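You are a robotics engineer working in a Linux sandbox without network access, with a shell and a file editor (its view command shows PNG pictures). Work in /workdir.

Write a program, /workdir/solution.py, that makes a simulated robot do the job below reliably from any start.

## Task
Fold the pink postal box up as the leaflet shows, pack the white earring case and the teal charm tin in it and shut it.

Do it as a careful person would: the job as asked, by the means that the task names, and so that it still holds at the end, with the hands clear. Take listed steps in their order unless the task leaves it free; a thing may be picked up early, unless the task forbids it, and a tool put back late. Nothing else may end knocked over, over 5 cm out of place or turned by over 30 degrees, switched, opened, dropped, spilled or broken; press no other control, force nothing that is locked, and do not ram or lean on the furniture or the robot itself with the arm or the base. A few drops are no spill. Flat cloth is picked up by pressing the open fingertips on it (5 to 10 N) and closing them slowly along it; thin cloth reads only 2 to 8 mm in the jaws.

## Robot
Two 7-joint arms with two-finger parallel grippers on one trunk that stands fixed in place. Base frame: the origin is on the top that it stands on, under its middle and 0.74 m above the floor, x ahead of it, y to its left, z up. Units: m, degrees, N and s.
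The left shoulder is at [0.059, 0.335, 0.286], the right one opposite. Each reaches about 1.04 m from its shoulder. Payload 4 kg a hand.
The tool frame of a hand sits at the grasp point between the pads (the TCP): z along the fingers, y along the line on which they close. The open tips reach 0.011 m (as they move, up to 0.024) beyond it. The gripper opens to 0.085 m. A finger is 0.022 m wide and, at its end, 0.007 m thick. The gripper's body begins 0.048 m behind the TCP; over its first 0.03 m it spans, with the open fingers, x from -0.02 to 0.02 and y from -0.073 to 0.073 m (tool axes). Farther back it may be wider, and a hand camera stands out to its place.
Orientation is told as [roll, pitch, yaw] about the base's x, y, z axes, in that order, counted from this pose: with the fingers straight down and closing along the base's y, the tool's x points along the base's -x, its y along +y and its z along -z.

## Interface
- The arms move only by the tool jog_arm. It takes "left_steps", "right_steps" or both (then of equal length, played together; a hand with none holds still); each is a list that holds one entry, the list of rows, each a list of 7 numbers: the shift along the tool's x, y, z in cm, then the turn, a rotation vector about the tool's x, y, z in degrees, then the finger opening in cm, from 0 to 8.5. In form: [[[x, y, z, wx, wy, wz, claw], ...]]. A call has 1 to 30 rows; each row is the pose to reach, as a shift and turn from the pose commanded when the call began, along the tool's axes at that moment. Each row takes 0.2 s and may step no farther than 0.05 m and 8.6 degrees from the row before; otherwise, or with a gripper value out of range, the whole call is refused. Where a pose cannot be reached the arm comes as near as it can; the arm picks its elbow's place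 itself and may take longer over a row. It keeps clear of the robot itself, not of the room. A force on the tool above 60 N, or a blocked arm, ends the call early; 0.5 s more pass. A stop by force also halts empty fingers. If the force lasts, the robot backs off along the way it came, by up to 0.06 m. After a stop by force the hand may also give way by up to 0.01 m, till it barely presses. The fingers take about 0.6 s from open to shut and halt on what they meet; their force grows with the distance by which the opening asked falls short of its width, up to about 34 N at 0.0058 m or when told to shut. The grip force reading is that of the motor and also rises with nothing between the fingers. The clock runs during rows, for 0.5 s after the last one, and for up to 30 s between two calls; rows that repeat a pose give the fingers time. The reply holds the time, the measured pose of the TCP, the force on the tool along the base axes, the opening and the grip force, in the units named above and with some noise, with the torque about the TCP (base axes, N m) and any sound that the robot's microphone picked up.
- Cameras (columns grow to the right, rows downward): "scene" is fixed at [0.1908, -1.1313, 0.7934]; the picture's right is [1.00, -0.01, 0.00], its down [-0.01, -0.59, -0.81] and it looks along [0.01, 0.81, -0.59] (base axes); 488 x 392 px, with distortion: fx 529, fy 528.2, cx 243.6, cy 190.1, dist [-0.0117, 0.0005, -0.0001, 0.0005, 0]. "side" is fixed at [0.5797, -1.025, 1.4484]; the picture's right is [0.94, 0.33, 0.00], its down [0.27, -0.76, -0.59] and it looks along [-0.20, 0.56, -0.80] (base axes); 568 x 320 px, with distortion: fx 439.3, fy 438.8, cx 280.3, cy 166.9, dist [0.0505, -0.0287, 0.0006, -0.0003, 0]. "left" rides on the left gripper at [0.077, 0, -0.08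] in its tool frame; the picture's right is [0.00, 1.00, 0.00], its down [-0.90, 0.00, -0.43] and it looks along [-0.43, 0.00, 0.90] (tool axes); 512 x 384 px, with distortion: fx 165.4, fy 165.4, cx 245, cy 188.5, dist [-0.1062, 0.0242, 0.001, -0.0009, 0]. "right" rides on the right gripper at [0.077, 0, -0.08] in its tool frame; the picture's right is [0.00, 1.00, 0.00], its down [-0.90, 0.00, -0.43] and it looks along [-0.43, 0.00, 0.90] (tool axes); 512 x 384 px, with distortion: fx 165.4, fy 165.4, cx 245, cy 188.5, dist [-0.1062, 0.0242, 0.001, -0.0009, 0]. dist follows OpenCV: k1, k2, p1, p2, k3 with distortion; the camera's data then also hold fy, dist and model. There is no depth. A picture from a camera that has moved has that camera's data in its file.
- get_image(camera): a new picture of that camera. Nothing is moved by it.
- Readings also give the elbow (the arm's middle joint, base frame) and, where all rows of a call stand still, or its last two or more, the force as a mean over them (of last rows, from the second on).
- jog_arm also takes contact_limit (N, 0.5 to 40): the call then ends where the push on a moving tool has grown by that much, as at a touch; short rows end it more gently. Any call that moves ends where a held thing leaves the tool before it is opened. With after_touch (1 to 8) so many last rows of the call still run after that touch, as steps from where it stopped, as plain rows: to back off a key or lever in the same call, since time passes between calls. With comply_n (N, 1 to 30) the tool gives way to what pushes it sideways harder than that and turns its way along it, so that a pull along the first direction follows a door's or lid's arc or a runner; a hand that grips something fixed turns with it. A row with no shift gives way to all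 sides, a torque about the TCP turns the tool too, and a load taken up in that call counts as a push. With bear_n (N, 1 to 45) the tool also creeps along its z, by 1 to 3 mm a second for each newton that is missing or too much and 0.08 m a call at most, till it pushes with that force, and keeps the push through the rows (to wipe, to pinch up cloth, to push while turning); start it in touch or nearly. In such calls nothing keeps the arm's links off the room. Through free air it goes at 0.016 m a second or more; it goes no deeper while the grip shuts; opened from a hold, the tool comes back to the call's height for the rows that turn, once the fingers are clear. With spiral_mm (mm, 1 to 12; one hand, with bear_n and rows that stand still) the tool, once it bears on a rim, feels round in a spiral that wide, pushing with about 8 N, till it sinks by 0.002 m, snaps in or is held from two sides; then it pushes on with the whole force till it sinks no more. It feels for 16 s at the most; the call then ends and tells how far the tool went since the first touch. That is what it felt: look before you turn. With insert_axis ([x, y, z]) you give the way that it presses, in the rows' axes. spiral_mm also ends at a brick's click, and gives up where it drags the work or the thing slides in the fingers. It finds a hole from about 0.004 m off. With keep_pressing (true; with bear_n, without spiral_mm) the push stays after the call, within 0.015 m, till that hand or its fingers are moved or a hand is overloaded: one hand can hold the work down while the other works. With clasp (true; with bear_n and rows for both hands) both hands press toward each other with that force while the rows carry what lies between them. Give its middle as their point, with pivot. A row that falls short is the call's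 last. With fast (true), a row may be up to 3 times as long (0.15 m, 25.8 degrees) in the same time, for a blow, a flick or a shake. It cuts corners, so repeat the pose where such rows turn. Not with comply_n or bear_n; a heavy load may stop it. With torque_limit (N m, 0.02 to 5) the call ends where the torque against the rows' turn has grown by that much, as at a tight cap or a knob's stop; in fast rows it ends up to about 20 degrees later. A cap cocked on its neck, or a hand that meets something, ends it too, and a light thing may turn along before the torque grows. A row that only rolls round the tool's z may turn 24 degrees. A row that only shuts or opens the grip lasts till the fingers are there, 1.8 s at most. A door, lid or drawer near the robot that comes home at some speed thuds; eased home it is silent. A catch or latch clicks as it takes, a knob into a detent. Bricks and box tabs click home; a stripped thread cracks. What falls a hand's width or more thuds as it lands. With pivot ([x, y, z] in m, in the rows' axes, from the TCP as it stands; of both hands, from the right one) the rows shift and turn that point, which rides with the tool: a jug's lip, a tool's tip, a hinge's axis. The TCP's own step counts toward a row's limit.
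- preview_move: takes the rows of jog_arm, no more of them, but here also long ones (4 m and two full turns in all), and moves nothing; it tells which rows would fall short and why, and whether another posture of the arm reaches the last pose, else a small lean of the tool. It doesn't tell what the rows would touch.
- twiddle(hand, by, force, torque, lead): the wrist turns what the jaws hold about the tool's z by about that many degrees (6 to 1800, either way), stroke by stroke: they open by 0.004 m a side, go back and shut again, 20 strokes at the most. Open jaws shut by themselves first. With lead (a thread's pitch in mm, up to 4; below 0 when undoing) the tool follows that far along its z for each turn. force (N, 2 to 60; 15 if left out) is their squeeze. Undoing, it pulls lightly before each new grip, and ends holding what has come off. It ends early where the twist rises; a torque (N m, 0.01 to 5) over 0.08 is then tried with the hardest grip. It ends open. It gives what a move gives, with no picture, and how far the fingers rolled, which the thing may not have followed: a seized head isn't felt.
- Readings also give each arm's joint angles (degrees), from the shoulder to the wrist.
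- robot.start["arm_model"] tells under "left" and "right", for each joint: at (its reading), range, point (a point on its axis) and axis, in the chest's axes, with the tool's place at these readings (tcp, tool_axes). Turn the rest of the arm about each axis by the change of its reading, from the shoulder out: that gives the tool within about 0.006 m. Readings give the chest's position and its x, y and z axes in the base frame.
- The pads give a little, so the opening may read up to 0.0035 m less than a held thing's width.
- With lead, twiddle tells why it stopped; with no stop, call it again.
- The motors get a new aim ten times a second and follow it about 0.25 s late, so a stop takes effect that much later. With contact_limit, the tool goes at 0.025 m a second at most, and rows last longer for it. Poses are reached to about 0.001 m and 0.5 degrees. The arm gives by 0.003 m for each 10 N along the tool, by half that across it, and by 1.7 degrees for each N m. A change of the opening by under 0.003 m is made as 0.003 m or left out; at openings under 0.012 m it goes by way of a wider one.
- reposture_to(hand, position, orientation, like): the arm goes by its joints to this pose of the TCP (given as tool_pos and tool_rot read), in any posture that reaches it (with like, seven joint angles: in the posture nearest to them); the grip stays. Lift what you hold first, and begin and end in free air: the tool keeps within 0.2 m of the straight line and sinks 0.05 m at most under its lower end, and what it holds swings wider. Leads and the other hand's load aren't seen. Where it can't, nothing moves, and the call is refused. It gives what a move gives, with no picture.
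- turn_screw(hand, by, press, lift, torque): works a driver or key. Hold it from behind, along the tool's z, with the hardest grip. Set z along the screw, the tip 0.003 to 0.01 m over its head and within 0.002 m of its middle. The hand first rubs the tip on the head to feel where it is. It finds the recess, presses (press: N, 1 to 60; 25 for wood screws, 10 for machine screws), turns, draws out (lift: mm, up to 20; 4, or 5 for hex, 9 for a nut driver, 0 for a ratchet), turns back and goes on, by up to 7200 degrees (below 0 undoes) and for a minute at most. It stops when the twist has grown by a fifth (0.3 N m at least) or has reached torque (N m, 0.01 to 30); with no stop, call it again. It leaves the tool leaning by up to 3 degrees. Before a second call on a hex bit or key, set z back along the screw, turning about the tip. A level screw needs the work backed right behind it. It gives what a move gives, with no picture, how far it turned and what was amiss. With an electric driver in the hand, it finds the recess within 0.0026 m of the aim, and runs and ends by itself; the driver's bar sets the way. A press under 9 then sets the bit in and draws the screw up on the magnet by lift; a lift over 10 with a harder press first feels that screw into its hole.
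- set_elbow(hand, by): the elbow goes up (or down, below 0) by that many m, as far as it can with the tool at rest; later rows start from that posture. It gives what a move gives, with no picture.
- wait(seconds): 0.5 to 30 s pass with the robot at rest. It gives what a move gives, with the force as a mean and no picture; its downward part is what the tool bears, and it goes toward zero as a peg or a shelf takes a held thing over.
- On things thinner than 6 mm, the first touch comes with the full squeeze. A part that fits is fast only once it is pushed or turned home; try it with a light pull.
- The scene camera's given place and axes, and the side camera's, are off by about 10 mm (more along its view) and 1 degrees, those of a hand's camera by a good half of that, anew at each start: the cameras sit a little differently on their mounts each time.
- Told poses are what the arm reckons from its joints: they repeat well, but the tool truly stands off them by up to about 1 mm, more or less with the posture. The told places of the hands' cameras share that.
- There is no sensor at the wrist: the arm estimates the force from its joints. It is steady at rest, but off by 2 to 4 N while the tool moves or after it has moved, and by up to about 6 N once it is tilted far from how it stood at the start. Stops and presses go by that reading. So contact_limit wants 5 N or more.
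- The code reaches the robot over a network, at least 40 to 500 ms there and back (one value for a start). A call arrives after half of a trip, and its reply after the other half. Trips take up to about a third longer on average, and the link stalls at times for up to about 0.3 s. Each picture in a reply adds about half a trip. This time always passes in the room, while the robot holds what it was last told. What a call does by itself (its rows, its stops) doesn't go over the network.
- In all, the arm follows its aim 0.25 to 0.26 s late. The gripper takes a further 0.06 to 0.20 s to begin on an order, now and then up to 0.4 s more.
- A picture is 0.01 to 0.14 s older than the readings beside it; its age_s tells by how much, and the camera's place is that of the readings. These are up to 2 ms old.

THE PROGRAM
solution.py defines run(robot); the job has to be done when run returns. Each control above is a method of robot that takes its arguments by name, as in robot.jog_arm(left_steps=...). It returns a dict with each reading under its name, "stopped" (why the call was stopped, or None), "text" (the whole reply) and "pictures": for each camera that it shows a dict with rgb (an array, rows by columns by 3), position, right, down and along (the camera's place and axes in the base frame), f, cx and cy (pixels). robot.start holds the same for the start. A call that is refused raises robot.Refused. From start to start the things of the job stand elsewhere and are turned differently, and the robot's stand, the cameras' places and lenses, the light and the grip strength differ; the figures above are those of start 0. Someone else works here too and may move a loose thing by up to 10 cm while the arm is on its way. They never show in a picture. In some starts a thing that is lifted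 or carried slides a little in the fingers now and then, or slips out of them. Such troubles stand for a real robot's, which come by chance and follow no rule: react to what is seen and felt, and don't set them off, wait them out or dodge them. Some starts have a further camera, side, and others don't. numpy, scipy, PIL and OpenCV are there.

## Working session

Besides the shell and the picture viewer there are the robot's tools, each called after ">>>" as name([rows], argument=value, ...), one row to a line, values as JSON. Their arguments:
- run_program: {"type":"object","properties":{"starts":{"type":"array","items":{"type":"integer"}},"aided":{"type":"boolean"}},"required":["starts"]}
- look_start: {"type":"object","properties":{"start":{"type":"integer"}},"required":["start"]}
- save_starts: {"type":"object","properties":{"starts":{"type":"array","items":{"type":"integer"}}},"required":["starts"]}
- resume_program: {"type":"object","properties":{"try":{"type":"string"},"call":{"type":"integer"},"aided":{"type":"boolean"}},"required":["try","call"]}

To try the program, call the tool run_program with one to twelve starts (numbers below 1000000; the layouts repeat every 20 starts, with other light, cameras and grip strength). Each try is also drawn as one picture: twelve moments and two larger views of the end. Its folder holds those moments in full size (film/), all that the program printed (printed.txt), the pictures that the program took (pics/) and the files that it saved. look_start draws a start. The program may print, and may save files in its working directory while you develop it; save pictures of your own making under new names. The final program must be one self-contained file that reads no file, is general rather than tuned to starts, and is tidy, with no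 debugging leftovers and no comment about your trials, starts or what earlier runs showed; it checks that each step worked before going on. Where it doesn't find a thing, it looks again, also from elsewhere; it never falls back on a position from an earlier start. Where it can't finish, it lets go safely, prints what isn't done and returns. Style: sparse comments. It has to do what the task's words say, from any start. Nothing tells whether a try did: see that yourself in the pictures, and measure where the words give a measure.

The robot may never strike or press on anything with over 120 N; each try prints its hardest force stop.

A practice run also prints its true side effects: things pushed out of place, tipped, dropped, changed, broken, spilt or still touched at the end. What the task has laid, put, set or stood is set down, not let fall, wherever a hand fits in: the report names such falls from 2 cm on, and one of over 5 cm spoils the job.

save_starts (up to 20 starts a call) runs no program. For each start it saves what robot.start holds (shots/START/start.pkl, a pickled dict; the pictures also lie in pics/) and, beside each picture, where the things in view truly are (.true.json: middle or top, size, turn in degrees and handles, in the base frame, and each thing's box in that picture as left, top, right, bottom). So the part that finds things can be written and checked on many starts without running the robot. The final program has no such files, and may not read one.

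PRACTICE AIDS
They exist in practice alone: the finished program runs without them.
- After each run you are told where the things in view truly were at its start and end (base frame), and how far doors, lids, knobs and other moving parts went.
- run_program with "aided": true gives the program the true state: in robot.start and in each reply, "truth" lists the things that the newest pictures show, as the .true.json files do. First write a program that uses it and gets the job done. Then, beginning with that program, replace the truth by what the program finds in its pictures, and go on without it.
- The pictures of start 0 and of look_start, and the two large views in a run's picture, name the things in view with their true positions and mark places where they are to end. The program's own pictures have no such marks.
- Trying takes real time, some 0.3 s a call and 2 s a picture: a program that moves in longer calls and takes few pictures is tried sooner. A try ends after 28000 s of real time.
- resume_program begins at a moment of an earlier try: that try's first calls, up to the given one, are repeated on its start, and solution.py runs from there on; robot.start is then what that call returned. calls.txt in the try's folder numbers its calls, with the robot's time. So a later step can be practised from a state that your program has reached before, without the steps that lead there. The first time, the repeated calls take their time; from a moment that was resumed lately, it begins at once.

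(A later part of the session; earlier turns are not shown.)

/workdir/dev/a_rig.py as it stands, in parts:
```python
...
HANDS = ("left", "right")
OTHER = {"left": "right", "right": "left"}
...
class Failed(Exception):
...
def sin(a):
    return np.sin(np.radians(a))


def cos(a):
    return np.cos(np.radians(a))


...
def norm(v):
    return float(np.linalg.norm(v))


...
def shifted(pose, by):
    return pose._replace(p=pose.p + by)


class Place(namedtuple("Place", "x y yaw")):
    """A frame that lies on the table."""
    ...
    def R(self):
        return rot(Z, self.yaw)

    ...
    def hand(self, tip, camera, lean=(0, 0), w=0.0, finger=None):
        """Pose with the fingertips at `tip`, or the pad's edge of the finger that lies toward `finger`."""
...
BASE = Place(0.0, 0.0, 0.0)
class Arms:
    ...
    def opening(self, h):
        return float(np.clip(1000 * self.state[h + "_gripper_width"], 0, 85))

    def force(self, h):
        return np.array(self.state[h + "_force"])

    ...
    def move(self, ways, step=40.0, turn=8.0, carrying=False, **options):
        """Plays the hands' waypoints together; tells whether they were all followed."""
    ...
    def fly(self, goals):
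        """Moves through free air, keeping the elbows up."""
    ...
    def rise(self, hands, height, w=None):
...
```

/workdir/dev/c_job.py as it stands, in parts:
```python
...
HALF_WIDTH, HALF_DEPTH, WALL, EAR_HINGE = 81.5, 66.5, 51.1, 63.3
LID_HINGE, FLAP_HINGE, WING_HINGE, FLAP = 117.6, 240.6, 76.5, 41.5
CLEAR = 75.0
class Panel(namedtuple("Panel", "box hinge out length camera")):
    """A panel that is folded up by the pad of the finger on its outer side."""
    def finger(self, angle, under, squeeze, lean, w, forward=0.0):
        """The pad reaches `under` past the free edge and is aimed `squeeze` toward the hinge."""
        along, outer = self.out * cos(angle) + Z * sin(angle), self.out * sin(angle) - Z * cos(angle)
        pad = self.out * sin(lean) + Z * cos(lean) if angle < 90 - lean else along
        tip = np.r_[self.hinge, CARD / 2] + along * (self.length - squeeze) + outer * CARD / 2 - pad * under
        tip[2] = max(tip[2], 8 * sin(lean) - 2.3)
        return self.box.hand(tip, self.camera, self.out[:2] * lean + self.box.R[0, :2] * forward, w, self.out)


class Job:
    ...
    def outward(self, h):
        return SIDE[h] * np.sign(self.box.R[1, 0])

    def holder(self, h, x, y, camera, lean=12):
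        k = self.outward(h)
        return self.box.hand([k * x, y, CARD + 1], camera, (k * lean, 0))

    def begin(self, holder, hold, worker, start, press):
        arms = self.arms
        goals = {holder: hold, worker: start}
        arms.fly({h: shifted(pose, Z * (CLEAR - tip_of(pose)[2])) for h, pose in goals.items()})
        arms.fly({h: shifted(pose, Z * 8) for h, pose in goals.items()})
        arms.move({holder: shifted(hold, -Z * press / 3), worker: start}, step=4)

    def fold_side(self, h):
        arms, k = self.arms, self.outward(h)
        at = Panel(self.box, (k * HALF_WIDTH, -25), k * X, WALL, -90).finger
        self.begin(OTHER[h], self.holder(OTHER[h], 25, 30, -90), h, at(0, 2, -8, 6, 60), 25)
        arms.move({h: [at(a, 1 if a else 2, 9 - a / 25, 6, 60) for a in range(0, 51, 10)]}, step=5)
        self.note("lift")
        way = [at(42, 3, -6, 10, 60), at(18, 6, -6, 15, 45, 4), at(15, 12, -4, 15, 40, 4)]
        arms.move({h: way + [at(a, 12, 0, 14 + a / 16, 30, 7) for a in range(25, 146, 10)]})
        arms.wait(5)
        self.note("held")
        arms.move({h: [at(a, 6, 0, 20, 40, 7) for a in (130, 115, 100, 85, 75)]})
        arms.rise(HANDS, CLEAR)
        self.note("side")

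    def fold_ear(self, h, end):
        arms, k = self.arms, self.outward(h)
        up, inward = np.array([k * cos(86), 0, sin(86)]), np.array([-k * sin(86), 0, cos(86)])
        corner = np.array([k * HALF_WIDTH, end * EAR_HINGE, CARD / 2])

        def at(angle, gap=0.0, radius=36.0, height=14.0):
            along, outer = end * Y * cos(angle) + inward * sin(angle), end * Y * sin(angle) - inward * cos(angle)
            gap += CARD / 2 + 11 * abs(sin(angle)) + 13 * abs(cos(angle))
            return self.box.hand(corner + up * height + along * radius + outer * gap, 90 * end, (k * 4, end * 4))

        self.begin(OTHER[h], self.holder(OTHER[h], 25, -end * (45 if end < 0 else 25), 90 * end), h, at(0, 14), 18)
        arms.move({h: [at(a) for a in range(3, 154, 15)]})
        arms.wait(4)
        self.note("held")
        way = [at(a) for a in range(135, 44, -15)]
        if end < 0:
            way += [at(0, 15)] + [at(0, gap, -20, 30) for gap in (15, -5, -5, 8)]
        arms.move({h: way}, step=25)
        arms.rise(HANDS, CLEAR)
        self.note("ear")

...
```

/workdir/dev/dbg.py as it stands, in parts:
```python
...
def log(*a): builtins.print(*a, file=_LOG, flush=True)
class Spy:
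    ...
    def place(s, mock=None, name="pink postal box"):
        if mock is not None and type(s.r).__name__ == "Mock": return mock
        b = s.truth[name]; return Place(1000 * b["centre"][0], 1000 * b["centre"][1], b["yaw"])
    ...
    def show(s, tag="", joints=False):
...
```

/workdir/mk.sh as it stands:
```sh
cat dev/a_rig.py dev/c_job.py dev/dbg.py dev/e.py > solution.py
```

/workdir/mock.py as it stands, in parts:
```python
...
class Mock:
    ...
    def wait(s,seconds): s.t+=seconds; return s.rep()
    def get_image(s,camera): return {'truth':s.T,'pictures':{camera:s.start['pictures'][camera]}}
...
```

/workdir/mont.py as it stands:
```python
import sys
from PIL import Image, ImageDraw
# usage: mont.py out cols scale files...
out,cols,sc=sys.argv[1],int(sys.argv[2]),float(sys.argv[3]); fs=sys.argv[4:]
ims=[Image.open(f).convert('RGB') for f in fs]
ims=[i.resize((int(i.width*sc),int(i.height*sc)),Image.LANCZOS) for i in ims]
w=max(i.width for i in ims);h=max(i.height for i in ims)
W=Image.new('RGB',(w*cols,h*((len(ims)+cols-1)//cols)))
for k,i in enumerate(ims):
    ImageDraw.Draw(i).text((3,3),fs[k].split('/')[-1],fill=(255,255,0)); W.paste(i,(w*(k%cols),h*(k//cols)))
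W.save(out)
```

>>> resume_program(try="024_start12", call=74, aided=true)

```text
start 12: the program ran to its end; ended at 155 s after 16 calls; force stops 0; side effects: pb box is still touched; picture: runs/030_start12/film.png
truly, at the start (base frame, m): pink postal box middle [0.213, 0.051, 0.002], turned 87.0 degrees; white earring case middle [0.225, 0.277, 0.017], turned 68.0 degrees; pink postal box inside top [0.211, 0.051, 0.003], turned 87.0 degrees; teal charm tin middle [0.306, 0.243, 0.017], turned 68.0 degrees; pink postal box inner wall middle [0.362, 0.044, 0.002], turned to -0.0 degrees (shut 90.0, open 0.0); pink postal box wall top middle [0.334, 0.046, 0.002], turned to -0.0 degrees (shut 90.0, open 0.0); pink postal box front wall middle [0.305, 0.047, 0.002], turned to -0.0 degrees (shut 90.0, open 0.0); pink postal box left front ear middle [0.3, -0.06, 0.002], turned to -0.0 degrees (shut 90.0, open 0.0); pink postal box right front ear middle [0.31, 0.154, 0.002], turned to -0.0 degrees (shut 90.0, open 0.0); pink postal box left side middle [0.208, -0.056, 0.002], turned to -0.0 degrees (shut 90.0, open 0.0); pink postal box right side middle [0.218, 0.158, 0.002], turned to -0.0 degrees (shut 90.0, open 0.0); order board middle [0.267, 0.26, 0.006], turned 68.0 degrees; pink postal box back wall middle [0.121, 0.055, 0.002], turned to -0.0 degrees (shut 90.0, open 0.0); pink postal box left back ear middle [0.116, -0.052, 0.002], turned to 0.0 degrees (shut 90.0, open 0.0); pink postal box right back ear middle [0.126, 0.162, 0.002], turned to 0.0 degrees (shut 90.0, open 0.0)
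truly, at the end (base frame, m): pink postal box middle [0.313, -0.007, 0.002], turned 88.0 degrees; white earring case middle [0.225, 0.277, 0.017], turned 68.0 degrees; pink postal box inside top [0.311, -0.007, 0.003], turned 88.0 degrees; teal charm tin middle [0.306, 0.243, 0.017], turned 68.0 degrees; pink postal box inner wall middle [0.373, -0.009, 0.029], turned to 103.8 degrees (shut 90.0, open 0.0); pink postal box front wall middle [0.38, -0.009, 0.027], turned to 89.6 degrees (shut 90.0, open 0.0); pink postal box wall top middle [0.377, -0.009, 0.053], turned to 75.1 degrees (shut 90.0, open 0.0); pink postal box left front ear middle [0.375, -0.062, 0.028], turned to 89.6 degrees (shut 90.0, open 0.0); pink postal box back wall middle [0.221, -0.004, 0.002], turned to 0.4 degrees (shut 90.0, open 0.0); pink postal box right side middle [0.316, 0.075, 0.027], turned to 88.5 degrees (shut 90.0, open 0.0); pink postal box right back ear middle [0.225, 0.083, 0.027], turned to -11.6 degrees (shut 90.0, open 0.0); pink postal box left side middle [0.311, -0.089, 0.027], turned to 88.9 degrees (shut 90.0, open 0.0); pink postal box left back ear middle [0.22, -0.093, 0.027], turned to -13.8 degrees (shut 90.0, open 0.0); pink postal box lid middle [0.134, -0.002, 0.002], turned to -0.1 degrees (shut 90.0, open 0.0); pink postal box right lid wing middle [0.134, 0.094, 0.002], turned to 0.0 degrees (shut 90.0, open 0.0); pink postal box left lid wing middle [0.128, -0.098, 0.002], turned to 0.2 degrees (shut 90.0, open 0.0)
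truly, parts that move: pink postal box inner wall turns from 90 (shut) to 0 (open) degrees: -0 at the start, -0 to 110.2 on the way, 103.8 at the end; pink postal box wall top turns from 90 (shut) to 0 (open) degrees: -0 at the start, -0 to 97.5 on the way, 75.1 at the end; pink postal box front wall turns from 90 (shut) to 0 (open) degrees: -0 at the start, -0 to 90 on the way, 89.6 at the end; pink postal box left front ear turns from 90 (shut) to 0 (open) degrees: -0 at the start, -0 to 89.7 on the way, 89.6 at the end; pink postal box right front ear turns from 90 (shut) to 0 (open) degrees: -0 at the start, -0 to -0 on the way, -0 at the end; pink postal box left side turns from 90 (shut) to 0 (open) degrees: -0 at the start, -0 to 90.2 on the way, 88.9 at the end; pink postal box right side turns from 90 (shut) to 0 (open) degrees: -0 at the start, -0 to 90.2 on the way, 88.5 at the end; pink postal box back wall turns from 90 (shut) to 0 (open) degrees: -0 at the start, -0 to 2.6 on the way, 0.4 at the end
```

```bash
cd /workdir && cat runs/$(ls runs | tail -1)/log.txt; python3 mont.py v/m.png 2 1.2 runs/$(ls runs | tail -1)/pics/*right.png
```

```text
#2 start t=136 312,-6,1,88  fw=88 iw=49 lbe=-14 lfe=90 ls=90 rbe=-12 rs=90 wt=97 F-5,-0,26 F-0,0,6
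#3 y-37 t=138 312,-6,1,88  iw=54 F-5,-0,26 F-2,1,3
   give [ 0.3  0.5 -1.2] w 33.5 f 0.9 [ -9.8 -52.8   8.9]
#4 y-36 t=139 312,-6,1,88   F-5,0,26 F-3,2,1
   give [-0.3  1.4 -2. ] w 33.5 f 1.2 [-10.5 -51.4   2.5]
#5 w26 t=141 312,-7,1,88  iw=68 ls=89 rs=89 wt=88 F-4,-0,26 F1,-1,-0
   give [ 0.2  0.3 -2.6] w 29.5 f 2.7 [ -9.8 -53.5   2.6]
#6 w20 t=142 312,-7,2,88  iw=77 wt=87 F-5,-0,26 F3,0,0
   give [ 0.2 -0.8 -2.4] w 23.6 f 9.6 [-10.  -56.6   2.7]
   #7 jog_arm 2.4s ['stopped in row 3 (right hand): the held thing left the tool; the commanded pose is now the measured one']
#8 w12 t=145 311,-7,2,88  fw=90 iw=107 wt=70 F-3,1,19 F2,0,-4
   give [-0.3 -2.7 -1.1] w 12.1 f 2.5 [-10.3 -60.9   3.9]
#9 w0 t=146 311,-7,2,88  iw=110 F-2,1,19 F3,1,-0
   give [-1. -2. -1.] w 9.3 f 19.1 [-11.  -62.2   3.7]
#10 w0 t=148 312,-7,2,88 1  F-2,2,19 F-2,-0,-2
   give [ 0.3 -0.7 -0.3] w 9.3 f 19.4 [ -9.7 -62.8   4.4]
#11 w0 t=149 312,-7,2,88 1 bw=1 F-1,2,19 F-3,0,-2
   give [ 0.5 -0.1  0.1] w 9.3 f 18.8 [ -9.5 -63.2   4.8]
#12 up t=150 312,-7,3,88 2  F-1,1,20 F-4,0,-8
   give [ 0.4  0.  -1.2] w 9.6 f 20.0 [ -9.6 -63.2   6.5]
#13 up t=151 313,-7,4,88 2 bw=3 F-1,1,20 F-3,1,-10
   give [-0.1 -0.3 -1.7] w 9.6 f 19.8 [-10.1 -63.7   9. ]
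#14 down t=152 313,-7,2,88  bw=0 iw=108 wt=72 F-0,1,18 F-0,-1,-3
   give [ 0.2 -1.5  1.6] w 9.3 f 19.4 [ -9.7 -64.5   3.3]
#15 rel t=154 313,-7,2,88  iw=104 wt=75 F-0,1,18 F-1,-0,1
   give [-0.5 -0.7  0.3] w 40.3 f 0.1 [-10.4 -60.7   5.4]
```

```bash
cd /workdir
cat mock.py; cat kin.py | head -40
```

```text
"""kinematic dry run: python3 mock.py start"""
import sys, pickle, os, numpy as np
from kin import *
from tools_truth import truth
from scipy.spatial import cKDTree
def cloud(w):
    P=[]; t=tip_reach(w)
    def box(x0,x1,y0,y1,d0,d1,ref=24):
        for x in np.linspace(x0,x1,max(2,int((x1-x0)/10)+1)):
            for y in np.linspace(y0,y1,max(2,int(abs(y1-y0)/10)+1)):
                for d in np.linspace(d0,d1,max(2,int((d1-d0)/10)+1)): P.append((x,y,ref-d))
    def cyl(r,d0,d1):
        for d in np.arange(d0,d1,10):
            for a in range(0,360,15): P.append((r*cos(a),r*sin(a),24-d))
    for s in (1,-1):
        box(-11,11,s*w/2,s*(w/2+5),0,7,t); box(-11,11,s*w/2,s*(w/2+13),7,42,t)
        for f in np.linspace(0,1,6): 
            y=(w/2+32)*(1-f)+(67+w/14)*f; box(-18,18,s*(y-15),s*y,48+47*f,50+47*f,t*(1-f)+24*f)
    box(-21,21,-45,45,72,133); cyl(39,133,175); cyl(44,175,330); box(-60,-30,-15,15,113,152); box(65,105,-22,22,100,148); box(40,92,-45,45,168,208)
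    return np.array(P)
class Refused(Exception): pass
class Mock:
    Refused=Refused
    def __init__(s,i):
        s.start=pickle.load(open(f'/workdir/shots/{i}/start.pkl','rb')); s.M=s.start['arm_model']
        s.T=list(truth(i).values()); s.start['truth']=s.T; s.t=0; s.n=0
        s.q={h:np.array(s.start[h+'_joint angles'],float) for h in HANDS}; s.w={h:85. for h in HANDS}
        s.cmd={h:fk(s.M[h],s.q[h])[0] for h in HANDS}; s.hook=None
    def jac(s,h,q):
        p,P,A=fk(s.M[h],q); return p,P,np.vstack([np.cross(A,p.p-P).T/1000,A.T])
    def ik(s,h,goal,q=None,it=8):
        q=s.q[h].copy() if q is None else np.array(q,float); lo,hi=np.array(s.M[h]['range']).T
        for _ in range(it):
            p,P,J=s.jac(h,q); e=np.r_[(goal.p-p.p)/1000,np.radians(p.R@turn_between(p.R,goal.R))]
            if norm(e)<1e-4: break
            dq=np.degrees(J.T@np.linalg.solve(J@J.T+1e-4*np.eye(6),e)); q=np.clip(q+dq*min(1,20/abs(dq).max()),lo,hi)
        return q,norm(e[:3])<.003 and norm(e[3:])<.03
    def rep(s,text=''):
        r={'t':s.t,'stopped':None,'text':text,'truth':s.T,'chest position':[0,0,.286]}
        for h in HANDS:
            p,P,A=fk(s.M[h],s.q[h])
            r.update({h+'_tool_pos':p.p/1000,h+'_tool_rot':Rotation.from_matrix(p.R@DOWN).as_euler('xyz',degrees=True),h+'_force':[0,0,0],h+'_gripper_width':s.w[h]/1000,h+'_finger_force':0,h+'_joint angles':s.q[h].copy(),h+'_elbow':P[3]/1000})
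        return r
    def points(s,h):
        p,P,A=fk(s.M[h],s.q[h]); k=round(s.w[h]/5)*5
        if k not in CL: CL[k]=cloud(k)
        return CL[k]@p.R.T+p.p,P
    def check(s,W):
        C={h:s.points(h) for h in HANDS}
        d=cKDTree(C['left'][0]).query(C['right'][0],distance_upper_bound=80)[0].min(); W['hands']=min(W.get('hands',99),d)
        F={h:np.linspace(C[h][1][3],C[h][1][5],12) for h in HANDS}
        W['arms']=min(W.get('arms',99),cKDTree(F['left']).query(F['right'])[0].min()-100,*[cKDTree(C[OTHER[h]][0]).query(F[h])[0].min()-50 for h in HANDS])
        for h in HANDS:
            c=C[h][0]
            W['wall']=min(W.get('wall',99),470-max(c[:,1].max(),F[h][:,1].max()+50))
            W['mast']=min(W.get('mast',99),(np.hypot(c[:,0],c[:,1])-50)[c[:,2]<130].min(initial=99))
            W['base']=min(W.get('base',99),(np.hypot(c[:,0]-60,abs(c[:,1])-330)-55).min())
            W['table']=min(W.get('table',99),c[:,2].min()+45)
            if s.hook: s.hook(h,c,W)
    def jog_arm(s,fast=False,**kw):
        text=''; W={}; rows={h:kw[h+'_steps'][0] for h in HANDS if h+'_steps' in kw}; c0=dict(s.cmd); bad=set()
        for h,r in rows.items():
            r=np.array([[0]*7]+r); lim=3 if fast else 1
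            if len(r)>31 or np.linalg.norm(np.diff(r[:,:3],axis=0),axis=1).max()>5*lim or r[:,6].max()>8.5 or r[:,6].min()<0: raise Refused('rows')
        for k in range(len(r)-1):
            for h in rows:
                x=np.array(rows[h][k]); g=Pose(c0[h].p+c0[h].R@x[:3]*10,c0[h].R@rot(x[3:6],norm(x[3:6])),0)
                q,ok=s.ik(h,g)
                if abs(q-s.q[h]).max()>45: text+='%s jump %s; '%(h,np.round(q-s.q[h]))
                s.q[h]=q; s.cmd[h]=g; s.w[h]=x[6]*10
                if not ok and h not in bad: bad.add(h); text+=h+' hand out of reach row %d %s; '%(k,np.round(q))
            s.check(W); s.t+=.2
        for h in bad: s.cmd[h]=fk(s.M[h],s.q[h])[0]
        s.t+=.7
        return s.rep(text+' '.join('%s=%.0f'%x for x in W.items() if x[1]<15))
    def set_elbow(s,hand,by):
        h=hand
        for _ in range(60):
            p,P,J=s.jac(h,s.q[h]); n=np.linalg.svd(J)[2][-1]; best=None
            for sg in (3,-3):
                q,ok=s.ik(h,s.cmd[h],s.q[h]+sg*n)
                if ok and fk(s.M[h],q)[1][3][2]>P[3][2]+.1: best=q
            if best is None: break
            s.q[h]=best
        s.t+=1.5; return s.rep()
    def reposture_to(s,hand,position,orientation,like):
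        s.cmd[hand]=Pose(np.array(position)*1000,Rotation.from_euler('xyz',orientation,degrees=True).as_matrix()@DOWN,0)
        s.q[hand],ok=s.ik(hand,s.cmd[hand],like,60); s.t+=7
        if not ok: raise Refused('reposture')
        return s.rep()
    def wait(s,seconds): s.t+=seconds; return s.rep()
    def get_image(s,camera): return {'truth':s.T,'pictures':{camera:s.start['pictures'][camera]}}
CL={}
if __name__=='__main__':
    src=open('solution.py').read(); m=Mock(int(sys.argv[1])); os.chdir('/tmp'); G={}; exec(compile(src,'/workdir/solution.py','exec'),G)
    try: G['run'](m)
    finally: os.system("grep -B1 '^   #' /tmp/log.txt | grep -v '^--' | cut -c1-200 | head -%s"%(sys.argv[2] if len(sys.argv)>2 else 40)); print('t',m.t)
import pickle, types, numpy as np
exec(open('dev/a_rig.py').read())
def fk(M,q,chest=(0,0,286)):
    R=np.eye(3); t=np.zeros(3); P=[];Ax=[]
    for i in range(7):
        p=np.array(M['point'][i])*1000; a=np.array(M['axis'][i])
        P.append(R@p+t+chest); Ax.append(R@a)
        Ri=rot(a,q[i]-M['at'][i]); t=t+R@(p-Ri@p); R=R@Ri
    return Pose(R@np.array(M['tcp'])*1000+t+chest, R@np.array(M['tool_axes']).T,0),np.array(P),np.array(Ax)
if __name__=='__main__':
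    np.set_printoptions(precision=1,suppress=True)
    for i in (3,12):
        s=pickle.load(open(f'shots/{i}/start.pkl','rb')); A=Arms(types.SimpleNamespace(start=s))
        for h in HANDS:
            for q in ([20,30,0,110,20,50,70],[-40,30,0,120,-60,30,-120]):
                print(h,q,A.posture(h,fk(s['arm_model'][h],q)[0]))
    for i in range(20):
        s=pickle.load(open(f'shots/{i}/start.pkl','rb')); print(i,*[(np.round(s[h+'_joint angles']).astype(int).tolist(),np.round(s[h+'_tool_pos'],2).tolist(),round(s[h+'_tool_rot'][2])) for h in HANDS])
```

View /workdir/v/top.png

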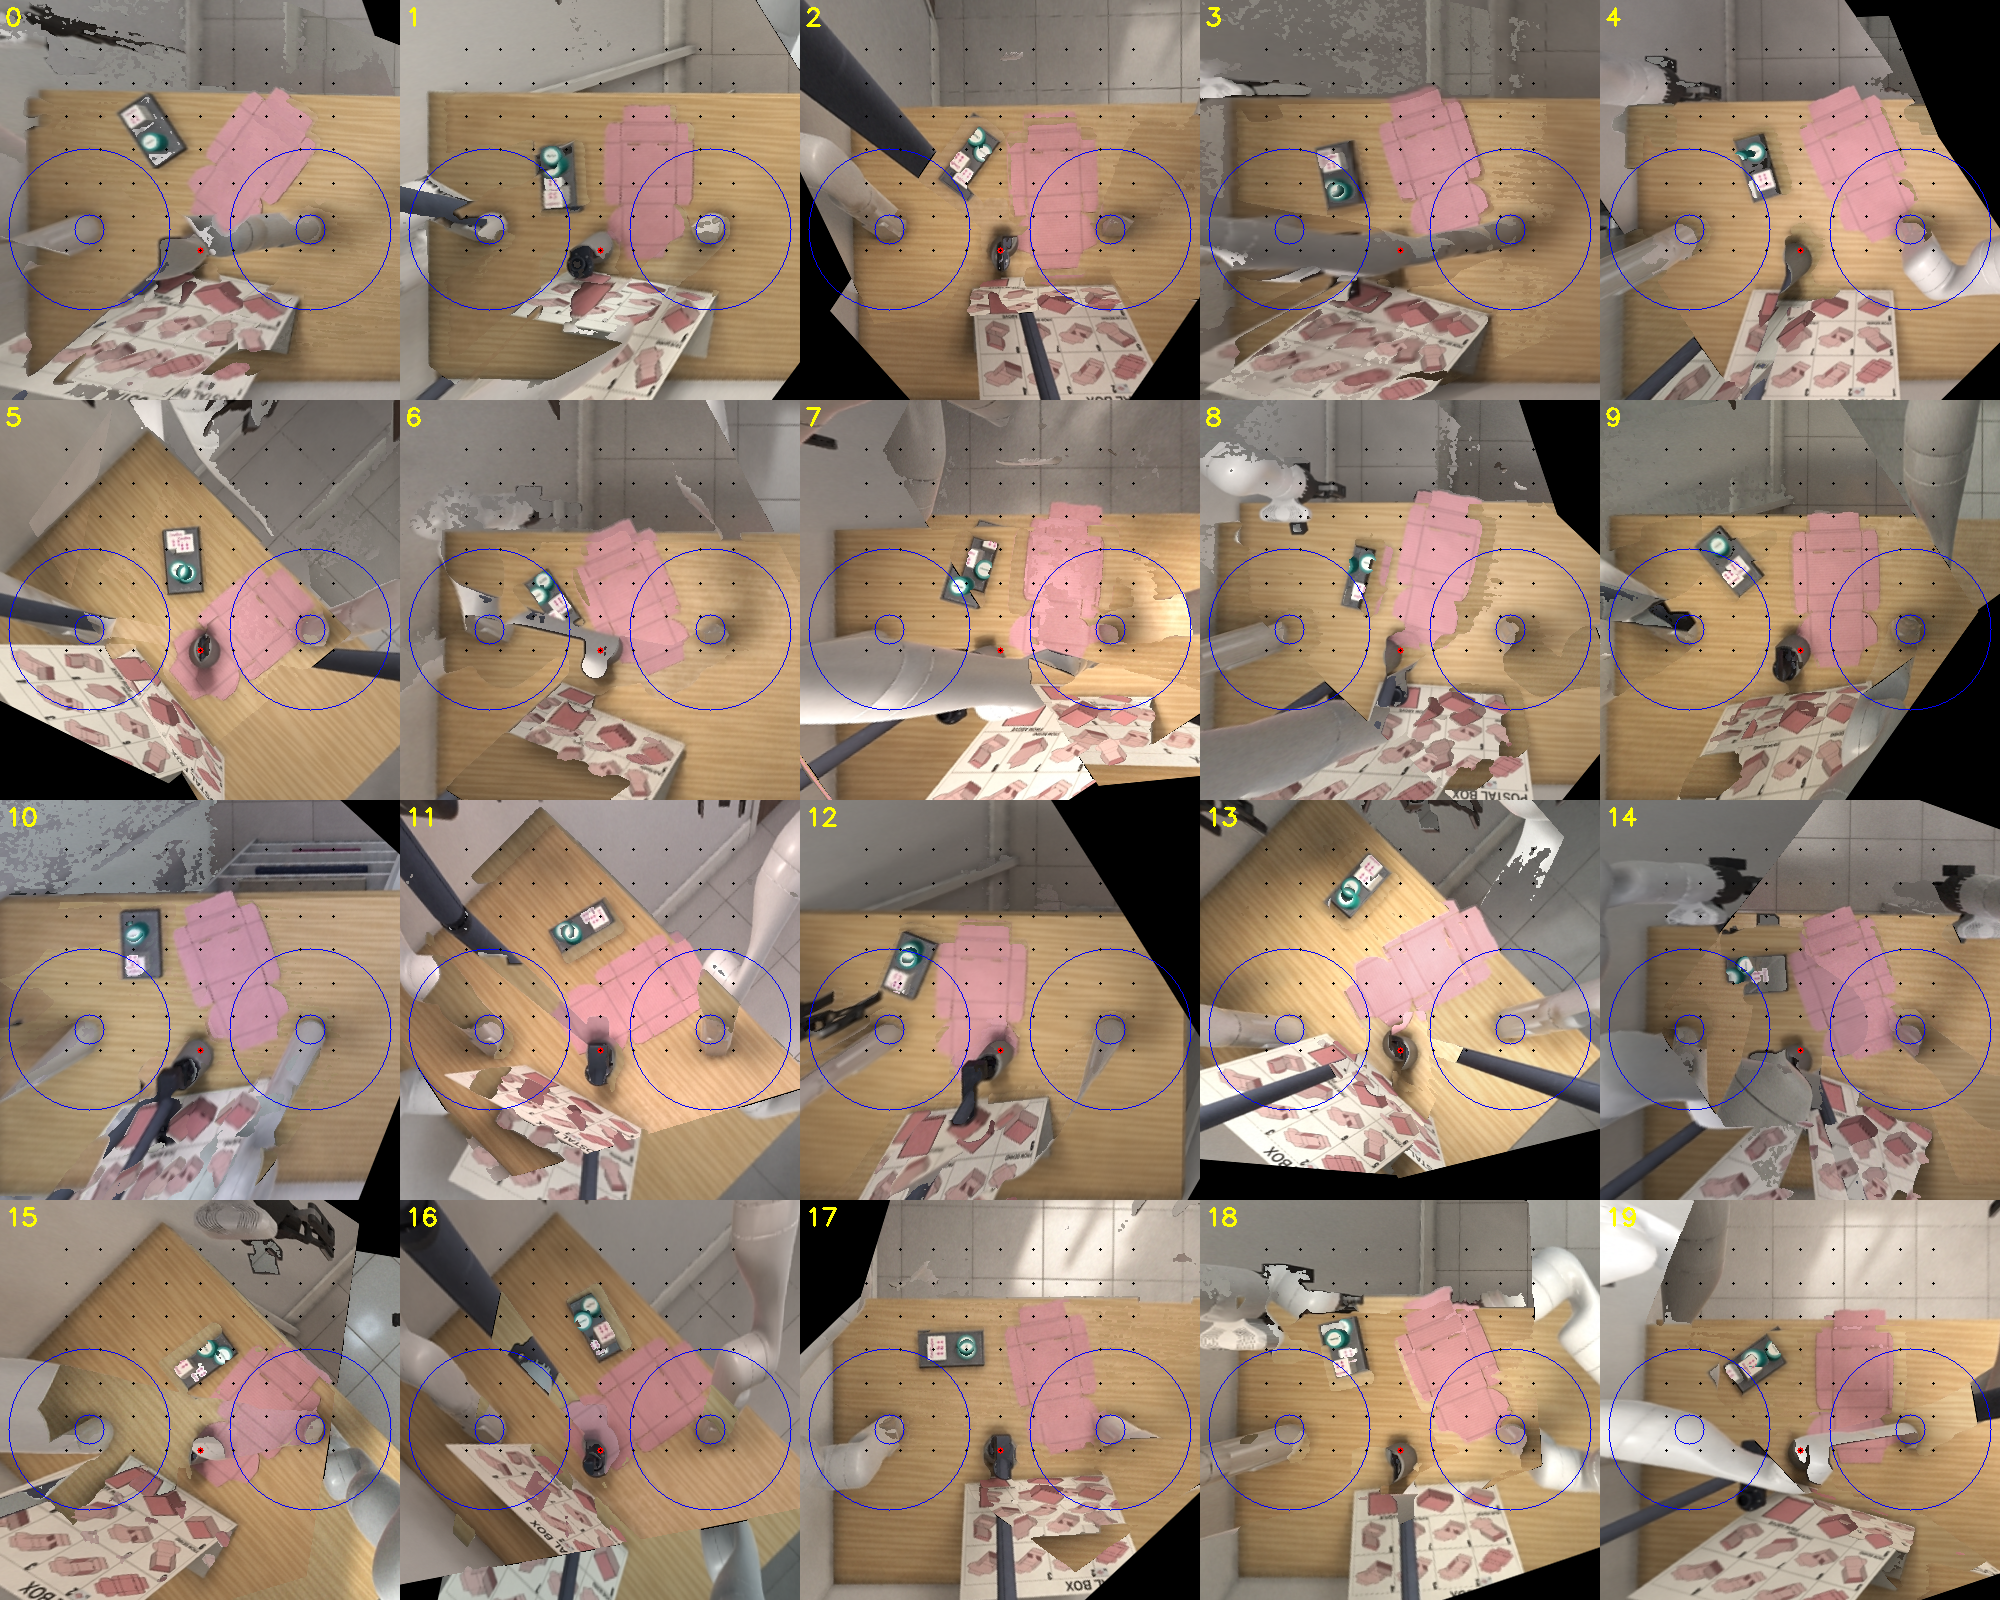

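```bash
cd /workdir && python3 - <<'E'
s=open('dev/c_job.py').read()
a=s.index("    def fold_side(self, h):"); b=s.index("    def fold_ear(")
s=s[:a]+'''    def fold_up(self, h, panel, hold, top, forward):
        arms, at = self.arms, panel.finger
        self.begin(OTHER[h], hold, h, at(0, 2, -8, 6, 60), 25)
        arms.move({h: [at(a, 1 if a else 2, 9 - a / 25, 6, 60) for a in range(0, 51, 10)]}, step=5)
        self.note("lift")
        way = [at(42, 3, -6, 10, 60), at(18, 6, -6, 15, 45, forward / 2), at(15, 12, -4, 15, 40, forward / 2)]
        arms.move({h: way + [at(a, 12, 0, 14 + a / 16, 30, forward) for a in np.linspace(25, top, 13)]})
        arms.wait(5)
        self.note("held")
        arms.move({h: [at(a, 6, 0, 20, 40, forward) for a in (130, 115, 100, 85, 75)]})
        arms.rise(HANDS, CLEAR)
        self.note("done")

    def fold_side(self, h):
        k = self.outward(h)
        self.fold_up(h, Panel(self.box, (k * HALF_WIDTH, -25), k * X, WALL, -90), self.holder(OTHER[h], 25, 30, -90), 145, 7)

    def fold_wing(self, h):
        k = self.outward(h)
        self.fold_up(h, Panel(self.box, (k * WING_HINGE, 190), k * X, FLAP, 90), self.holder(OTHER[h], 55, 150, 90), 145, 0)

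    def fold_flap(self):
        self.fold_up("right", Panel(self.box, (10, FLAP_HINGE), Y, FLAP, 0), self.holder("left", 25, 150, 180, 16), 150, 0)

    def slide_box(self, h, goal):
        arms, box = self.arms, self.box

        def grip(place, z=24, w=0):
            return place.hand([0, -EAR_HINGE, z], 180, w=w)

        arms.fly({h: grip(box, CLEAR, 30)})
        arms.move({h: [grip(box, w=30)] + [grip(box)] * 3}, step=15)
        self.note("grip %.1f" % arms.opening(h))
        turn = (goal.yaw - box.yaw + 90) % 360 - 90
        arms.move({h: [grip(Place(*(box + f * np.array([goal.x - box.x, goal.y - box.y, turn])))) for f in np.linspace(0, 1, 2 + int(abs(turn) / 6.5))]}, step=12)
        self.note("slid %.1f" % arms.opening(h))
        arms.move({h: [grip(goal, w=30)] * 2})
        arms.rise([h], CLEAR)

'''+s[b:]
open('dev/c_job.py','w').write(s)
E
cat > dev/e.py <<'E'

def run(robot):
    S = Spy(robot); J = Job(S); A = J.arms; J.note = S.show; G = Place(312, 0, 90)
    S.get_image(camera="right"); B = J.box = S.place(G); h = "right"
    def loc(): J.box = S.place(G)
    try:
        A.rise(HANDS, 75)
        A.fly({"left": BASE.hand([300, 200, 150], 0), h: B.hand([0, -63.3, 66], 180)})
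        for z in (54, 51, 48, 45):
            A.move({h: B.hand([0, -63.3, z], 180)}, step=3); S.show("press%d" % z)
        A.rise([h], 75); S.show("off"); loc()
        G = Place(190, 0, -90)
        J.slide_box(h, G); S.get_image(camera="left"); loc(); S.show("B", 1)
        A.fly({h: BASE.hand([230, -90, 100], 0)})
        for h in HANDS: J.fold_ear(h, 1); loc()
        S.get_image(camera="left")
        for h in HANDS: J.fold_wing(h); loc()
        J.fold_flap()
    except Failed as e: log("FAILED", e)
E
sh mk.sh; python3 mock.py 12
```

```text
   #2 jog_arm 0.9s ['wall=-160']
   #3 jog_arm 2.7s ['wall=-127']
#12 grip 0.0 t=16 213,51,2,87   F0,0,0 F0,0,0
   #13 jog_arm 6.5s ['hands=10 mast=10']
#13 slid 0.0 t=23 213,51,2,87   F0,0,0 F0,0,0
   #14 jog_arm 1.1s ['mast=8']
   #15 jog_arm 1.3s ['mast=12']
#16 B t=25 213,51,2,87   F0,0,0 F0,0,0 [ 18.   7. -11. 128.   2.  46. -30.] [ 43.  33. -48. 123.  38.  41. -27.]
   #21 jog_arm 2.9s ['hands=11']
#22 held t=38 213,51,2,87   F0,0,0 F0,0,0
   #23 jog_arm 2.1s ['hands=11']
#24 ear t=42 213,51,2,87   F0,0,0 F0,0,0
   #25 jog_arm 1.3s ['hands=10']
   #28 jog_arm 2.9s ['hands=11']
#29 held t=53 213,51,2,87   F0,0,0 F0,0,0
   #30 jog_arm 2.1s ['hands=11']
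#38 held t=73 213,51,2,87   F0,0,0 F0,0,0
   #39 jog_arm 1.7s ['hands=14']
#46 held t=93 213,51,2,87   F0,0,0 F0,0,0
   #47 jog_arm 1.7s ['hands=14']
#48 done t=96 213,51,2,87   F0,0,0 F0,0,0
   #49 jog_arm 2.1s ['hands=13']
   #52 jog_arm 3.5s ['hands=9']
#52 lift t=104 213,51,2,87   F0,0,0 F0,0,0
   #53 jog_arm 3.9s ['hands=12']
#54 held t=113 213,51,2,87   F0,0,0 F0,0,0
   #55 jog_arm 1.7s ['hands=2']
t 116.4000000000006
```

```bash
cd /workdir && python3 - <<'E'
s=open('dev/c_job.py').read()
s=s.replace("self.out[:2] * lean + self.box.R[0, :2] * forward","self.out[:2] * lean + forward * np.array([cos(self.camera), sin(self.camera)])")
s=s.replace("self.holder(OTHER[h], 55, 150, 90), 145, 0","self.holder(OTHER[h], 35, 150, 90, 16), 145, 7")
s=s.replace('self.holder("left", 25, 150, 180, 16), 150, 0','self.holder("left", 30, 150, 180, 20), 150, 7')
open('dev/c_job.py','w').write(s)
E
sed -i 's/\[300, 200, 150\], 0/[330, 230, 150], 0/; s/Place(190, 0, -90)/Place(200, 0, -90)/' dev/e.py; sh mk.sh; python3 mock.py 12 | grep '^   #'
```

```text
   #2 jog_arm 0.9s ['wall=-160']
   #3 jog_arm 2.7s ['wall=-130']
   #21 jog_arm 2.9s ['hands=11']
   #23 jog_arm 2.1s ['hands=11']
   #25 jog_arm 1.3s ['hands=10']
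   #28 jog_arm 2.9s ['hands=11']
   #30 jog_arm 2.1s ['hands=11']
   #33 jog_arm 1.7s ['hands=14']
   #37 jog_arm 3.5s ['hands=9']
   #40 jog_arm 1.7s ['hands=12']
   #45 jog_arm 3.5s ['hands=9']
   #48 jog_arm 1.7s ['hands=12']
   #53 jog_arm 3.5s ['hands=9']
   #56 jog_arm 1.7s ['hands=14']
```

>>> resume_program(try="030_start12", call=89, aided=true)

```text
start 12: the program ran to its end; ended at 271 s after 56 calls; force stops 0; side effects: none; picture: runs/031_start12/film.png
truly, at the start (base frame, m): pink postal box middle [0.213, 0.051, 0.002], turned 87.0 degrees; white earring case middle [0.225, 0.277, 0.017], turned 68.0 degrees; pink postal box inside top [0.211, 0.051, 0.003], turned 87.0 degrees; teal charm tin middle [0.306, 0.243, 0.017], turned 68.0 degrees; pink postal box inner wall middle [0.362, 0.044, 0.002], turned to -0.0 degrees (shut 90.0, open 0.0); pink postal box wall top middle [0.334, 0.046, 0.002], turned to -0.0 degrees (shut 90.0, open 0.0); pink postal box front wall middle [0.305, 0.047, 0.002], turned to -0.0 degrees (shut 90.0, open 0.0); pink postal box left front ear middle [0.3, -0.06, 0.002], turned to -0.0 degrees (shut 90.0, open 0.0); pink postal box right front ear middle [0.31, 0.154, 0.002], turned to -0.0 degrees (shut 90.0, open 0.0); pink postal box left side middle [0.208, -0.056, 0.002], turned to -0.0 degrees (shut 90.0, open 0.0); pink postal box right side middle [0.218, 0.158, 0.002], turned to -0.0 degrees (shut 90.0, open 0.0); order board middle [0.267, 0.26, 0.006], turned 68.0 degrees; pink postal box back wall middle [0.121, 0.055, 0.002], turned to -0.0 degrees (shut 90.0, open 0.0); pink postal box left back ear middle [0.116, -0.052, 0.002], turned to 0.0 degrees (shut 90.0,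 open 0.0); pink postal box right back ear middle [0.126, 0.162, 0.002], turned to 0.0 degrees (shut 90.0, open 0.0)
truly, at the end (base frame, m): pink postal box middle [0.201, 0.001, 0.002], turned -91.0 degrees; white earring case middle [0.225, 0.277, 0.017], turned 68.0 degrees; pink postal box inside top [0.203, 0.001, 0.003], turned -91.0 degrees; teal charm tin middle [0.306, 0.243, 0.017], turned 68.0 degrees; pink postal box lid flap middle [0.444, -0.001, 0.022], turned to 84.9 degrees (shut 90.0, open 0.0); pink postal box left lid wing middle [0.384, 0.079, 0.02], turned to 81.9 degrees (shut 90.0, open 0.0); pink postal box lid middle [0.38, -0.001, 0.002], turned to 0.1 degrees (shut 90.0, open 0.0); pink postal box left back ear middle [0.266, 0.054, 0.028], turned to 87.0 degrees (shut 90.0, open 0.0); pink postal box right lid wing middle [0.383, -0.08, 0.02], turned to 81.6 degrees (shut 90.0, open 0.0); pink postal box back wall middle [0.293, 0.0, 0.002], turned to -0.1 degrees (shut 90.0, open 0.0); pink postal box right back ear middle [0.265, -0.053, 0.028], turned to 88.4 degrees (shut 90.0, open 0.0); pink postal box left side middle [0.202, 0.083, 0.027], turned to 88.8 degrees (shut 90.0, open 0.0); pink postal box right side middle [0.2, -0.081, 0.027], turned to 88.8 degrees (shut 90.0, open 0.0); pink postal box wall top middle [0.138, 0.002, 0.053], turned to 81.3 degrees (shut 90.0, open 0.0); pink postal box inner wall middle [0.141, 0.002, 0.028], turned to 97.8 degrees (shut 90.0, open 0.0); pink postal box left front ear middle [0.138, 0.054, 0.028], turned to 89.6 degrees (shut 90.0, open 0.0)
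truly, parts that move: pink postal box inner wall turns from 90 (shut) to 0 (open) degrees: -0 at the start, -0 to 110.2 on the way, 97.8 at the end; pink postal box wall top turns from 90 (shut) to 0 (open) degrees: -0 at the start, -0 to 97.5 on the way, 81.3 at the end; pink postal box front wall turns from 90 (shut) to 0 (open) degrees: -0 at the start, -0 to 90 on the way, 89.5 at the end; pink postal box left front ear turns from 90 (shut) to 0 (open) degrees: -0 at the start, -0 to 89.7 on the way, 89.6 at the end; pink postal box right front ear turns from 90 (shut) to 0 (open) degrees: -0 at the start, -0 to -0 on the way, -0 at the end; pink postal box left side turns from 90 (shut) to 0 (open) degrees: -0 at the start, -0 to 90.2 on the way, 88.8 at the end; pink postal box right side turns from 90 (shut) to 0 (open) degrees: -0 at the start, -0 to 90.2 on the way, 88.8 at the end; pink postal box back wall turns from 90 (shut) to 0 (open) degrees: -0 at the start, -0.7 to 2.6 on the way, -0.1 at the end
```

```bash
cd /workdir && cat runs/$(ls runs | tail -1)/log.txt
```

```text
#5 press54 t=161 313,-7,2,88  fw=90 iw=102 lbe=-14 lfe=90 ls=89 rbe=-12 rs=89 wt=77 F-1,-0,-0 F0,-1,2
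   #6 jog_arm 1.0s ['heard: click, click']
#6 press51 t=162 313,-7,2,88  iw=98 wt=81 F-1,-0,-0 F-1,-2,6
#7 press48 t=162 313,-7,2,88   F-1,-0,-0 F-1,-2,11
#8 press45 t=164 313,-7,3,88 1  F-1,-0,-0 F-2,-4,17
#9 off t=164 313,-7,2,88   F-1,-0,-0 F-0,0,-2
#11 grip 9.6 t=168 314,-7,2,88   F-1,-0,-0 F-1,-0,0
#12 slid 9.6 t=175 201,0,2,-90   F-1,-0,-0 F-0,-1,2
#15 B t=177 201,0,2,-90   F-1,-0,-0 F-1,-1,0 [ 31.   8.  12. 126.  -2.  46. -18.] [ 54.  27. -30. 123.  24.  36. -12.]
#21 held t=190 201,0,2,-90  lbe=151 F0,-2,1 F-1,-2,13
#23 ear t=193 201,0,2,-90  lbe=87 F-0,-1,1 F-2,0,-1
#28 held t=204 201,0,2,-90  rbe=153 F-0,1,13 F1,1,-1
#30 ear t=208 201,0,2,-90  rbe=88 F-3,-1,-0 F-1,0,-0
#35 lift t=215 201,-1,2,-90  llw=40 F2,11,4 F-2,-6,18
#37 held t=225 202,-1,2,-90  llw=141 F-0,1,2 F-2,-6,18
#39 done t=228 201,-1,2,-90  llw=82 F-0,-1,-1 F-1,-0,-2
#43 lift t=234 202,0,2,-90  rlw=39 F-4,4,16 F0,-9,3
#45 held t=243 202,0,2,-90  rlw=141 F-4,4,16 F-0,-1,4
#47 done t=246 202,0,2,-90  rlw=82 F0,0,-2 F-1,0,-0
#52 lift t=259 201,1,2,-90  lf=44 F-3,3,26 F7,-0,2
#54 held t=268 201,1,2,-91  lf=146 F-2,3,26 F1,1,3
#56 done t=271 201,1,2,-91  lf=85 F-0,-1,-1 F-1,1,0
```

```bash
cd /workdir
cat > dev/e.py <<'E'

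def touch(B, point, n, camera, lean):
    pose = B.hand(point, camera, lean); n = B.R @ n
    return shifted(pose, n * (11 * abs(n @ pose.R[:, 0]) + 5 * abs(n @ pose.R[:, 1])))

def run(robot):
    S = Spy(robot); J = Job(S); A = J.arms; J.note = S.show; G = Place(200, 0, -90)
    S.get_image(camera="scene"); B = J.box = S.place(G); h = "right"; x = 35
    def corner(a, under, squeeze, lean=32):
        p = np.array([x, 66.5 + (175.6 - squeeze) * cos(a), 1.5 + (175.6 - squeeze) * sin(a)]) - under * np.array([0, sin(lean), cos(lean)]) + 11 * np.array([0, cos(lean), -sin(lean)])
        p[2] = max(p[2], 11 * sin(lean) - 1)
        return B.hand(p, 90, (8, lean))
    def lid(wall, a, lean, r=108, gap=0):
        t = wall + a; n = np.array([0, sin(t), -cos(t)])
        return touch(B, np.array([x, 66.5 + 51.1 * cos(wall) + r * cos(t), 1.5 + 51.1 * sin(wall) + r * sin(t)]) + n * (1.5 + gap), n, 90, (12, lean))
    try:
        A.fly({h: B.hand([60, 200, 75], 90), "left": B.hand([-60, 0, 100], 90)})
        J.begin("left", B.hand([-30, -68, 55], 90, (-5, -15)), h, corner(0, 2, -10, 9), 25); S.show("hold", 1)
        for a in (0, 4, 10, 18, 26):
            A.move({h: corner(a, 2, 3, 9)}, step=6); S.show("lift%d" % a)
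        A.move({h: [corner(24, 4, -6, 15), corner(9, 6, -6, 25), corner(7, 12, -2)]}, step=15); S.show("regrip")
        for a in (20, 35, 50):
            A.move({h: corner(a, 14, 0)}, step=15); S.show("up%d" % a)
        A.move({h: [lid(w, 8, 30) for w in (55, 65, 75, 85, 90)]}, step=25); S.show("90")
        S.get_image(camera="left")
        for a in (20, 35, 50, 58, 64, 68, 72, 76, 80, 85, 90):
            A.move({h: lid(90, a, 30 - a / 6)}, step=15); S.show("lid%d" % a)
            if a in (64, 76): S.get_image(camera="left")
            if norm(A.force(h)) > 22: raise Failed("jam")
        A.move({h: lid(90, 90, 15, gap=-4)}, step=3); S.show("press")
        A.rise(HANDS, 110); A.wait(3); S.get_image(camera="left"); S.show("end")
    except Failed as e: log("FAILED", e)
E
sh mk.sh; python3 mock.py 12
```

```text
   #2 jog_arm 2.7s ['wall=-117']
#21 lid50 t=29 213,51,2,87   F0,0,0 F0,0,0
   #22 jog_arm 1.1s ['hands=12']
#22 lid58 t=30 213,51,2,87   F0,0,0 F0,0,0
   #23 jog_arm 0.9s ['hands=10']
#23 lid64 t=31 213,51,2,87   F0,0,0 F0,0,0
   #25 jog_arm 0.9s ['hands=10']
#25 lid68 t=32 213,51,2,87   F0,0,0 F0,0,0
   #26 jog_arm 0.9s ['hands=9']
#26 lid72 t=33 213,51,2,87   F0,0,0 F0,0,0
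   #27 jog_arm 0.9s ['hands=9']
#27 lid76 t=34 213,51,2,87   F0,0,0 F0,0,0
   #29 jog_arm 0.9s ['hands=6']
#29 lid80 t=35 213,51,2,87   F0,0,0 F0,0,0
   #30 jog_arm 0.9s ['hands=8']
#30 lid85 t=36 213,51,2,87   F0,0,0 F0,0,0
   #31 jog_arm 0.9s ['hands=7']
#31 lid90 t=36 213,51,2,87   F0,0,0 F0,0,0
   #32 jog_arm 1.1s ['hands=7']
#32 press t=38 213,51,2,87   F0,0,0 F0,0,0
   #33 jog_arm 1.3s ['hands=7']
t 41.89999999999999
```

```bash
cd /workdir && sed -i 's/x = 35/x = 42/' dev/e.py && sh mk.sh
```

```text
(no output)
```

>>> resume_program(try="031_start12", call=145, aided=true)

```text
start 12: the program ran to its end; ended at 307 s after 33 calls; force stops 0; side effects: none; picture: runs/032_start12/film.png
truly, at the start (base frame, m): pink postal box middle [0.213, 0.051, 0.002], turned 87.0 degrees; white earring case middle [0.225, 0.277, 0.017], turned 68.0 degrees; pink postal box inside top [0.211, 0.051, 0.003], turned 87.0 degrees; teal charm tin middle [0.306, 0.243, 0.017], turned 68.0 degrees; pink postal box inner wall middle [0.362, 0.044, 0.002], turned to -0.0 degrees (shut 90.0, open 0.0); pink postal box wall top middle [0.334, 0.046, 0.002], turned to -0.0 degrees (shut 90.0, open 0.0); pink postal box front wall middle [0.305, 0.047, 0.002], turned to -0.0 degrees (shut 90.0, open 0.0); pink postal box left front ear middle [0.3, -0.06, 0.002], turned to -0.0 degrees (shut 90.0, open 0.0); pink postal box right front ear middle [0.31, 0.154, 0.002], turned to -0.0 degrees (shut 90.0, open 0.0); pink postal box left side middle [0.208, -0.056, 0.002], turned to -0.0 degrees (shut 90.0, open 0.0); pink postal box right side middle [0.218, 0.158, 0.002], turned to -0.0 degrees (shut 90.0, open 0.0); order board middle [0.267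, 0.26, 0.006], turned 68.0 degrees; pink postal box back wall middle [0.121, 0.055, 0.002], turned to -0.0 degrees (shut 90.0, open 0.0); pink postal box left back ear middle [0.116, -0.052, 0.002], turned to 0.0 degrees (shut 90.0, open 0.0); pink postal box right back ear middle [0.126, 0.162, 0.002], turned to 0.0 degrees (shut 90.0, open 0.0)
truly, at the end (base frame, m): pink postal box middle [0.201, 0.001, 0.002], turned -91.0 degrees; white earring case middle [0.225, 0.277, 0.017], turned 68.0 degrees; pink postal box inside top [0.202, 0.001, 0.003], turned -91.0 degrees; teal charm tin middle [0.306, 0.243, 0.017], turned 68.0 degrees; pink postal box wall top middle [0.137, 0.001, 0.053], turned to 81.4 degrees (shut 90.0, open 0.0); pink postal box right front ear middle [0.136, -0.051, 0.028], turned to 89.6 degrees (shut 90.0, open 0.0); pink postal box inner wall middle [0.141, 0.001, 0.028], turned to 97.7 degrees (shut 90.0, open 0.0); pink postal box front wall middle [0.134, 0.001, 0.027], turned to 89.5 degrees (shut 90.0, open 0.0); pink postal box right side middle [0.2, -0.081, 0.027], turned to 88.8 degrees (shut 90.0, open 0.0); pink postal box left side middle [0.201, 0.083, 0.027], turned to 88.8 degrees (shut 90.0, open 0.0); pink postal box right back ear middle [0.264, -0.054, 0.028], turned to 88.3 degrees (shut 90.0, open 0.0); pink postal box left back ear middle [0.266, 0.053, 0.028], turned to 87.0 degrees (shut 90.0, open 0.0); pink postal box back wall middle [0.293, 0.0, 0.002], turned to -0.4 degrees (shut 90.0, open 0.0); pink postal box right lid wing middle [0.382, -0.081, 0.02], turned to 81.6 degrees (shut 90.0, open 0.0); pink postal box lid middle [0.38, -0.001, 0.002], turned to 0.2 degrees (shut 90.0, open 0.0); pink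 postal box left lid wing middle [0.384, 0.078, 0.02], turned to 81.9 degrees (shut 90.0, open 0.0)
truly, parts that move: pink postal box inner wall turns from 90 (shut) to 0 (open) degrees: -0 at the start, -0 to 103.9 on the way, 97.7 at the end; pink postal box wall top turns from 90 (shut) to 0 (open) degrees: -0 at the start, -0 to 81.5 on the way, 81.4 at the end; pink postal box front wall turns from 90 (shut) to 0 (open) degrees: -0 at the start, -0 to 89.7 on the way, 89.5 at the end; pink postal box left front ear turns from 90 (shut) to 0 (open) degrees: -0 at the start, -0 to 89.6 on the way, 89.6 at the end; pink postal box right front ear turns from 90 (shut) to 0 (open) degrees: -0 at the start, -0 to 89.6 on the way, 89.6 at the end; pink postal box left side turns from 90 (shut) to 0 (open) degrees: -0 at the start, -0 to 88.9 on the way, 88.8 at the end; pink postal box right side turns from 90 (shut) to 0 (open) degrees: -0 at the start, -0 to 88.8 on the way, 88.8 at the end; pink postal box back wall turns from 90 (shut) to 0 (open) degrees: -0 at the start, -0.7 to 0.4 on the way, -0.4 at the end
```

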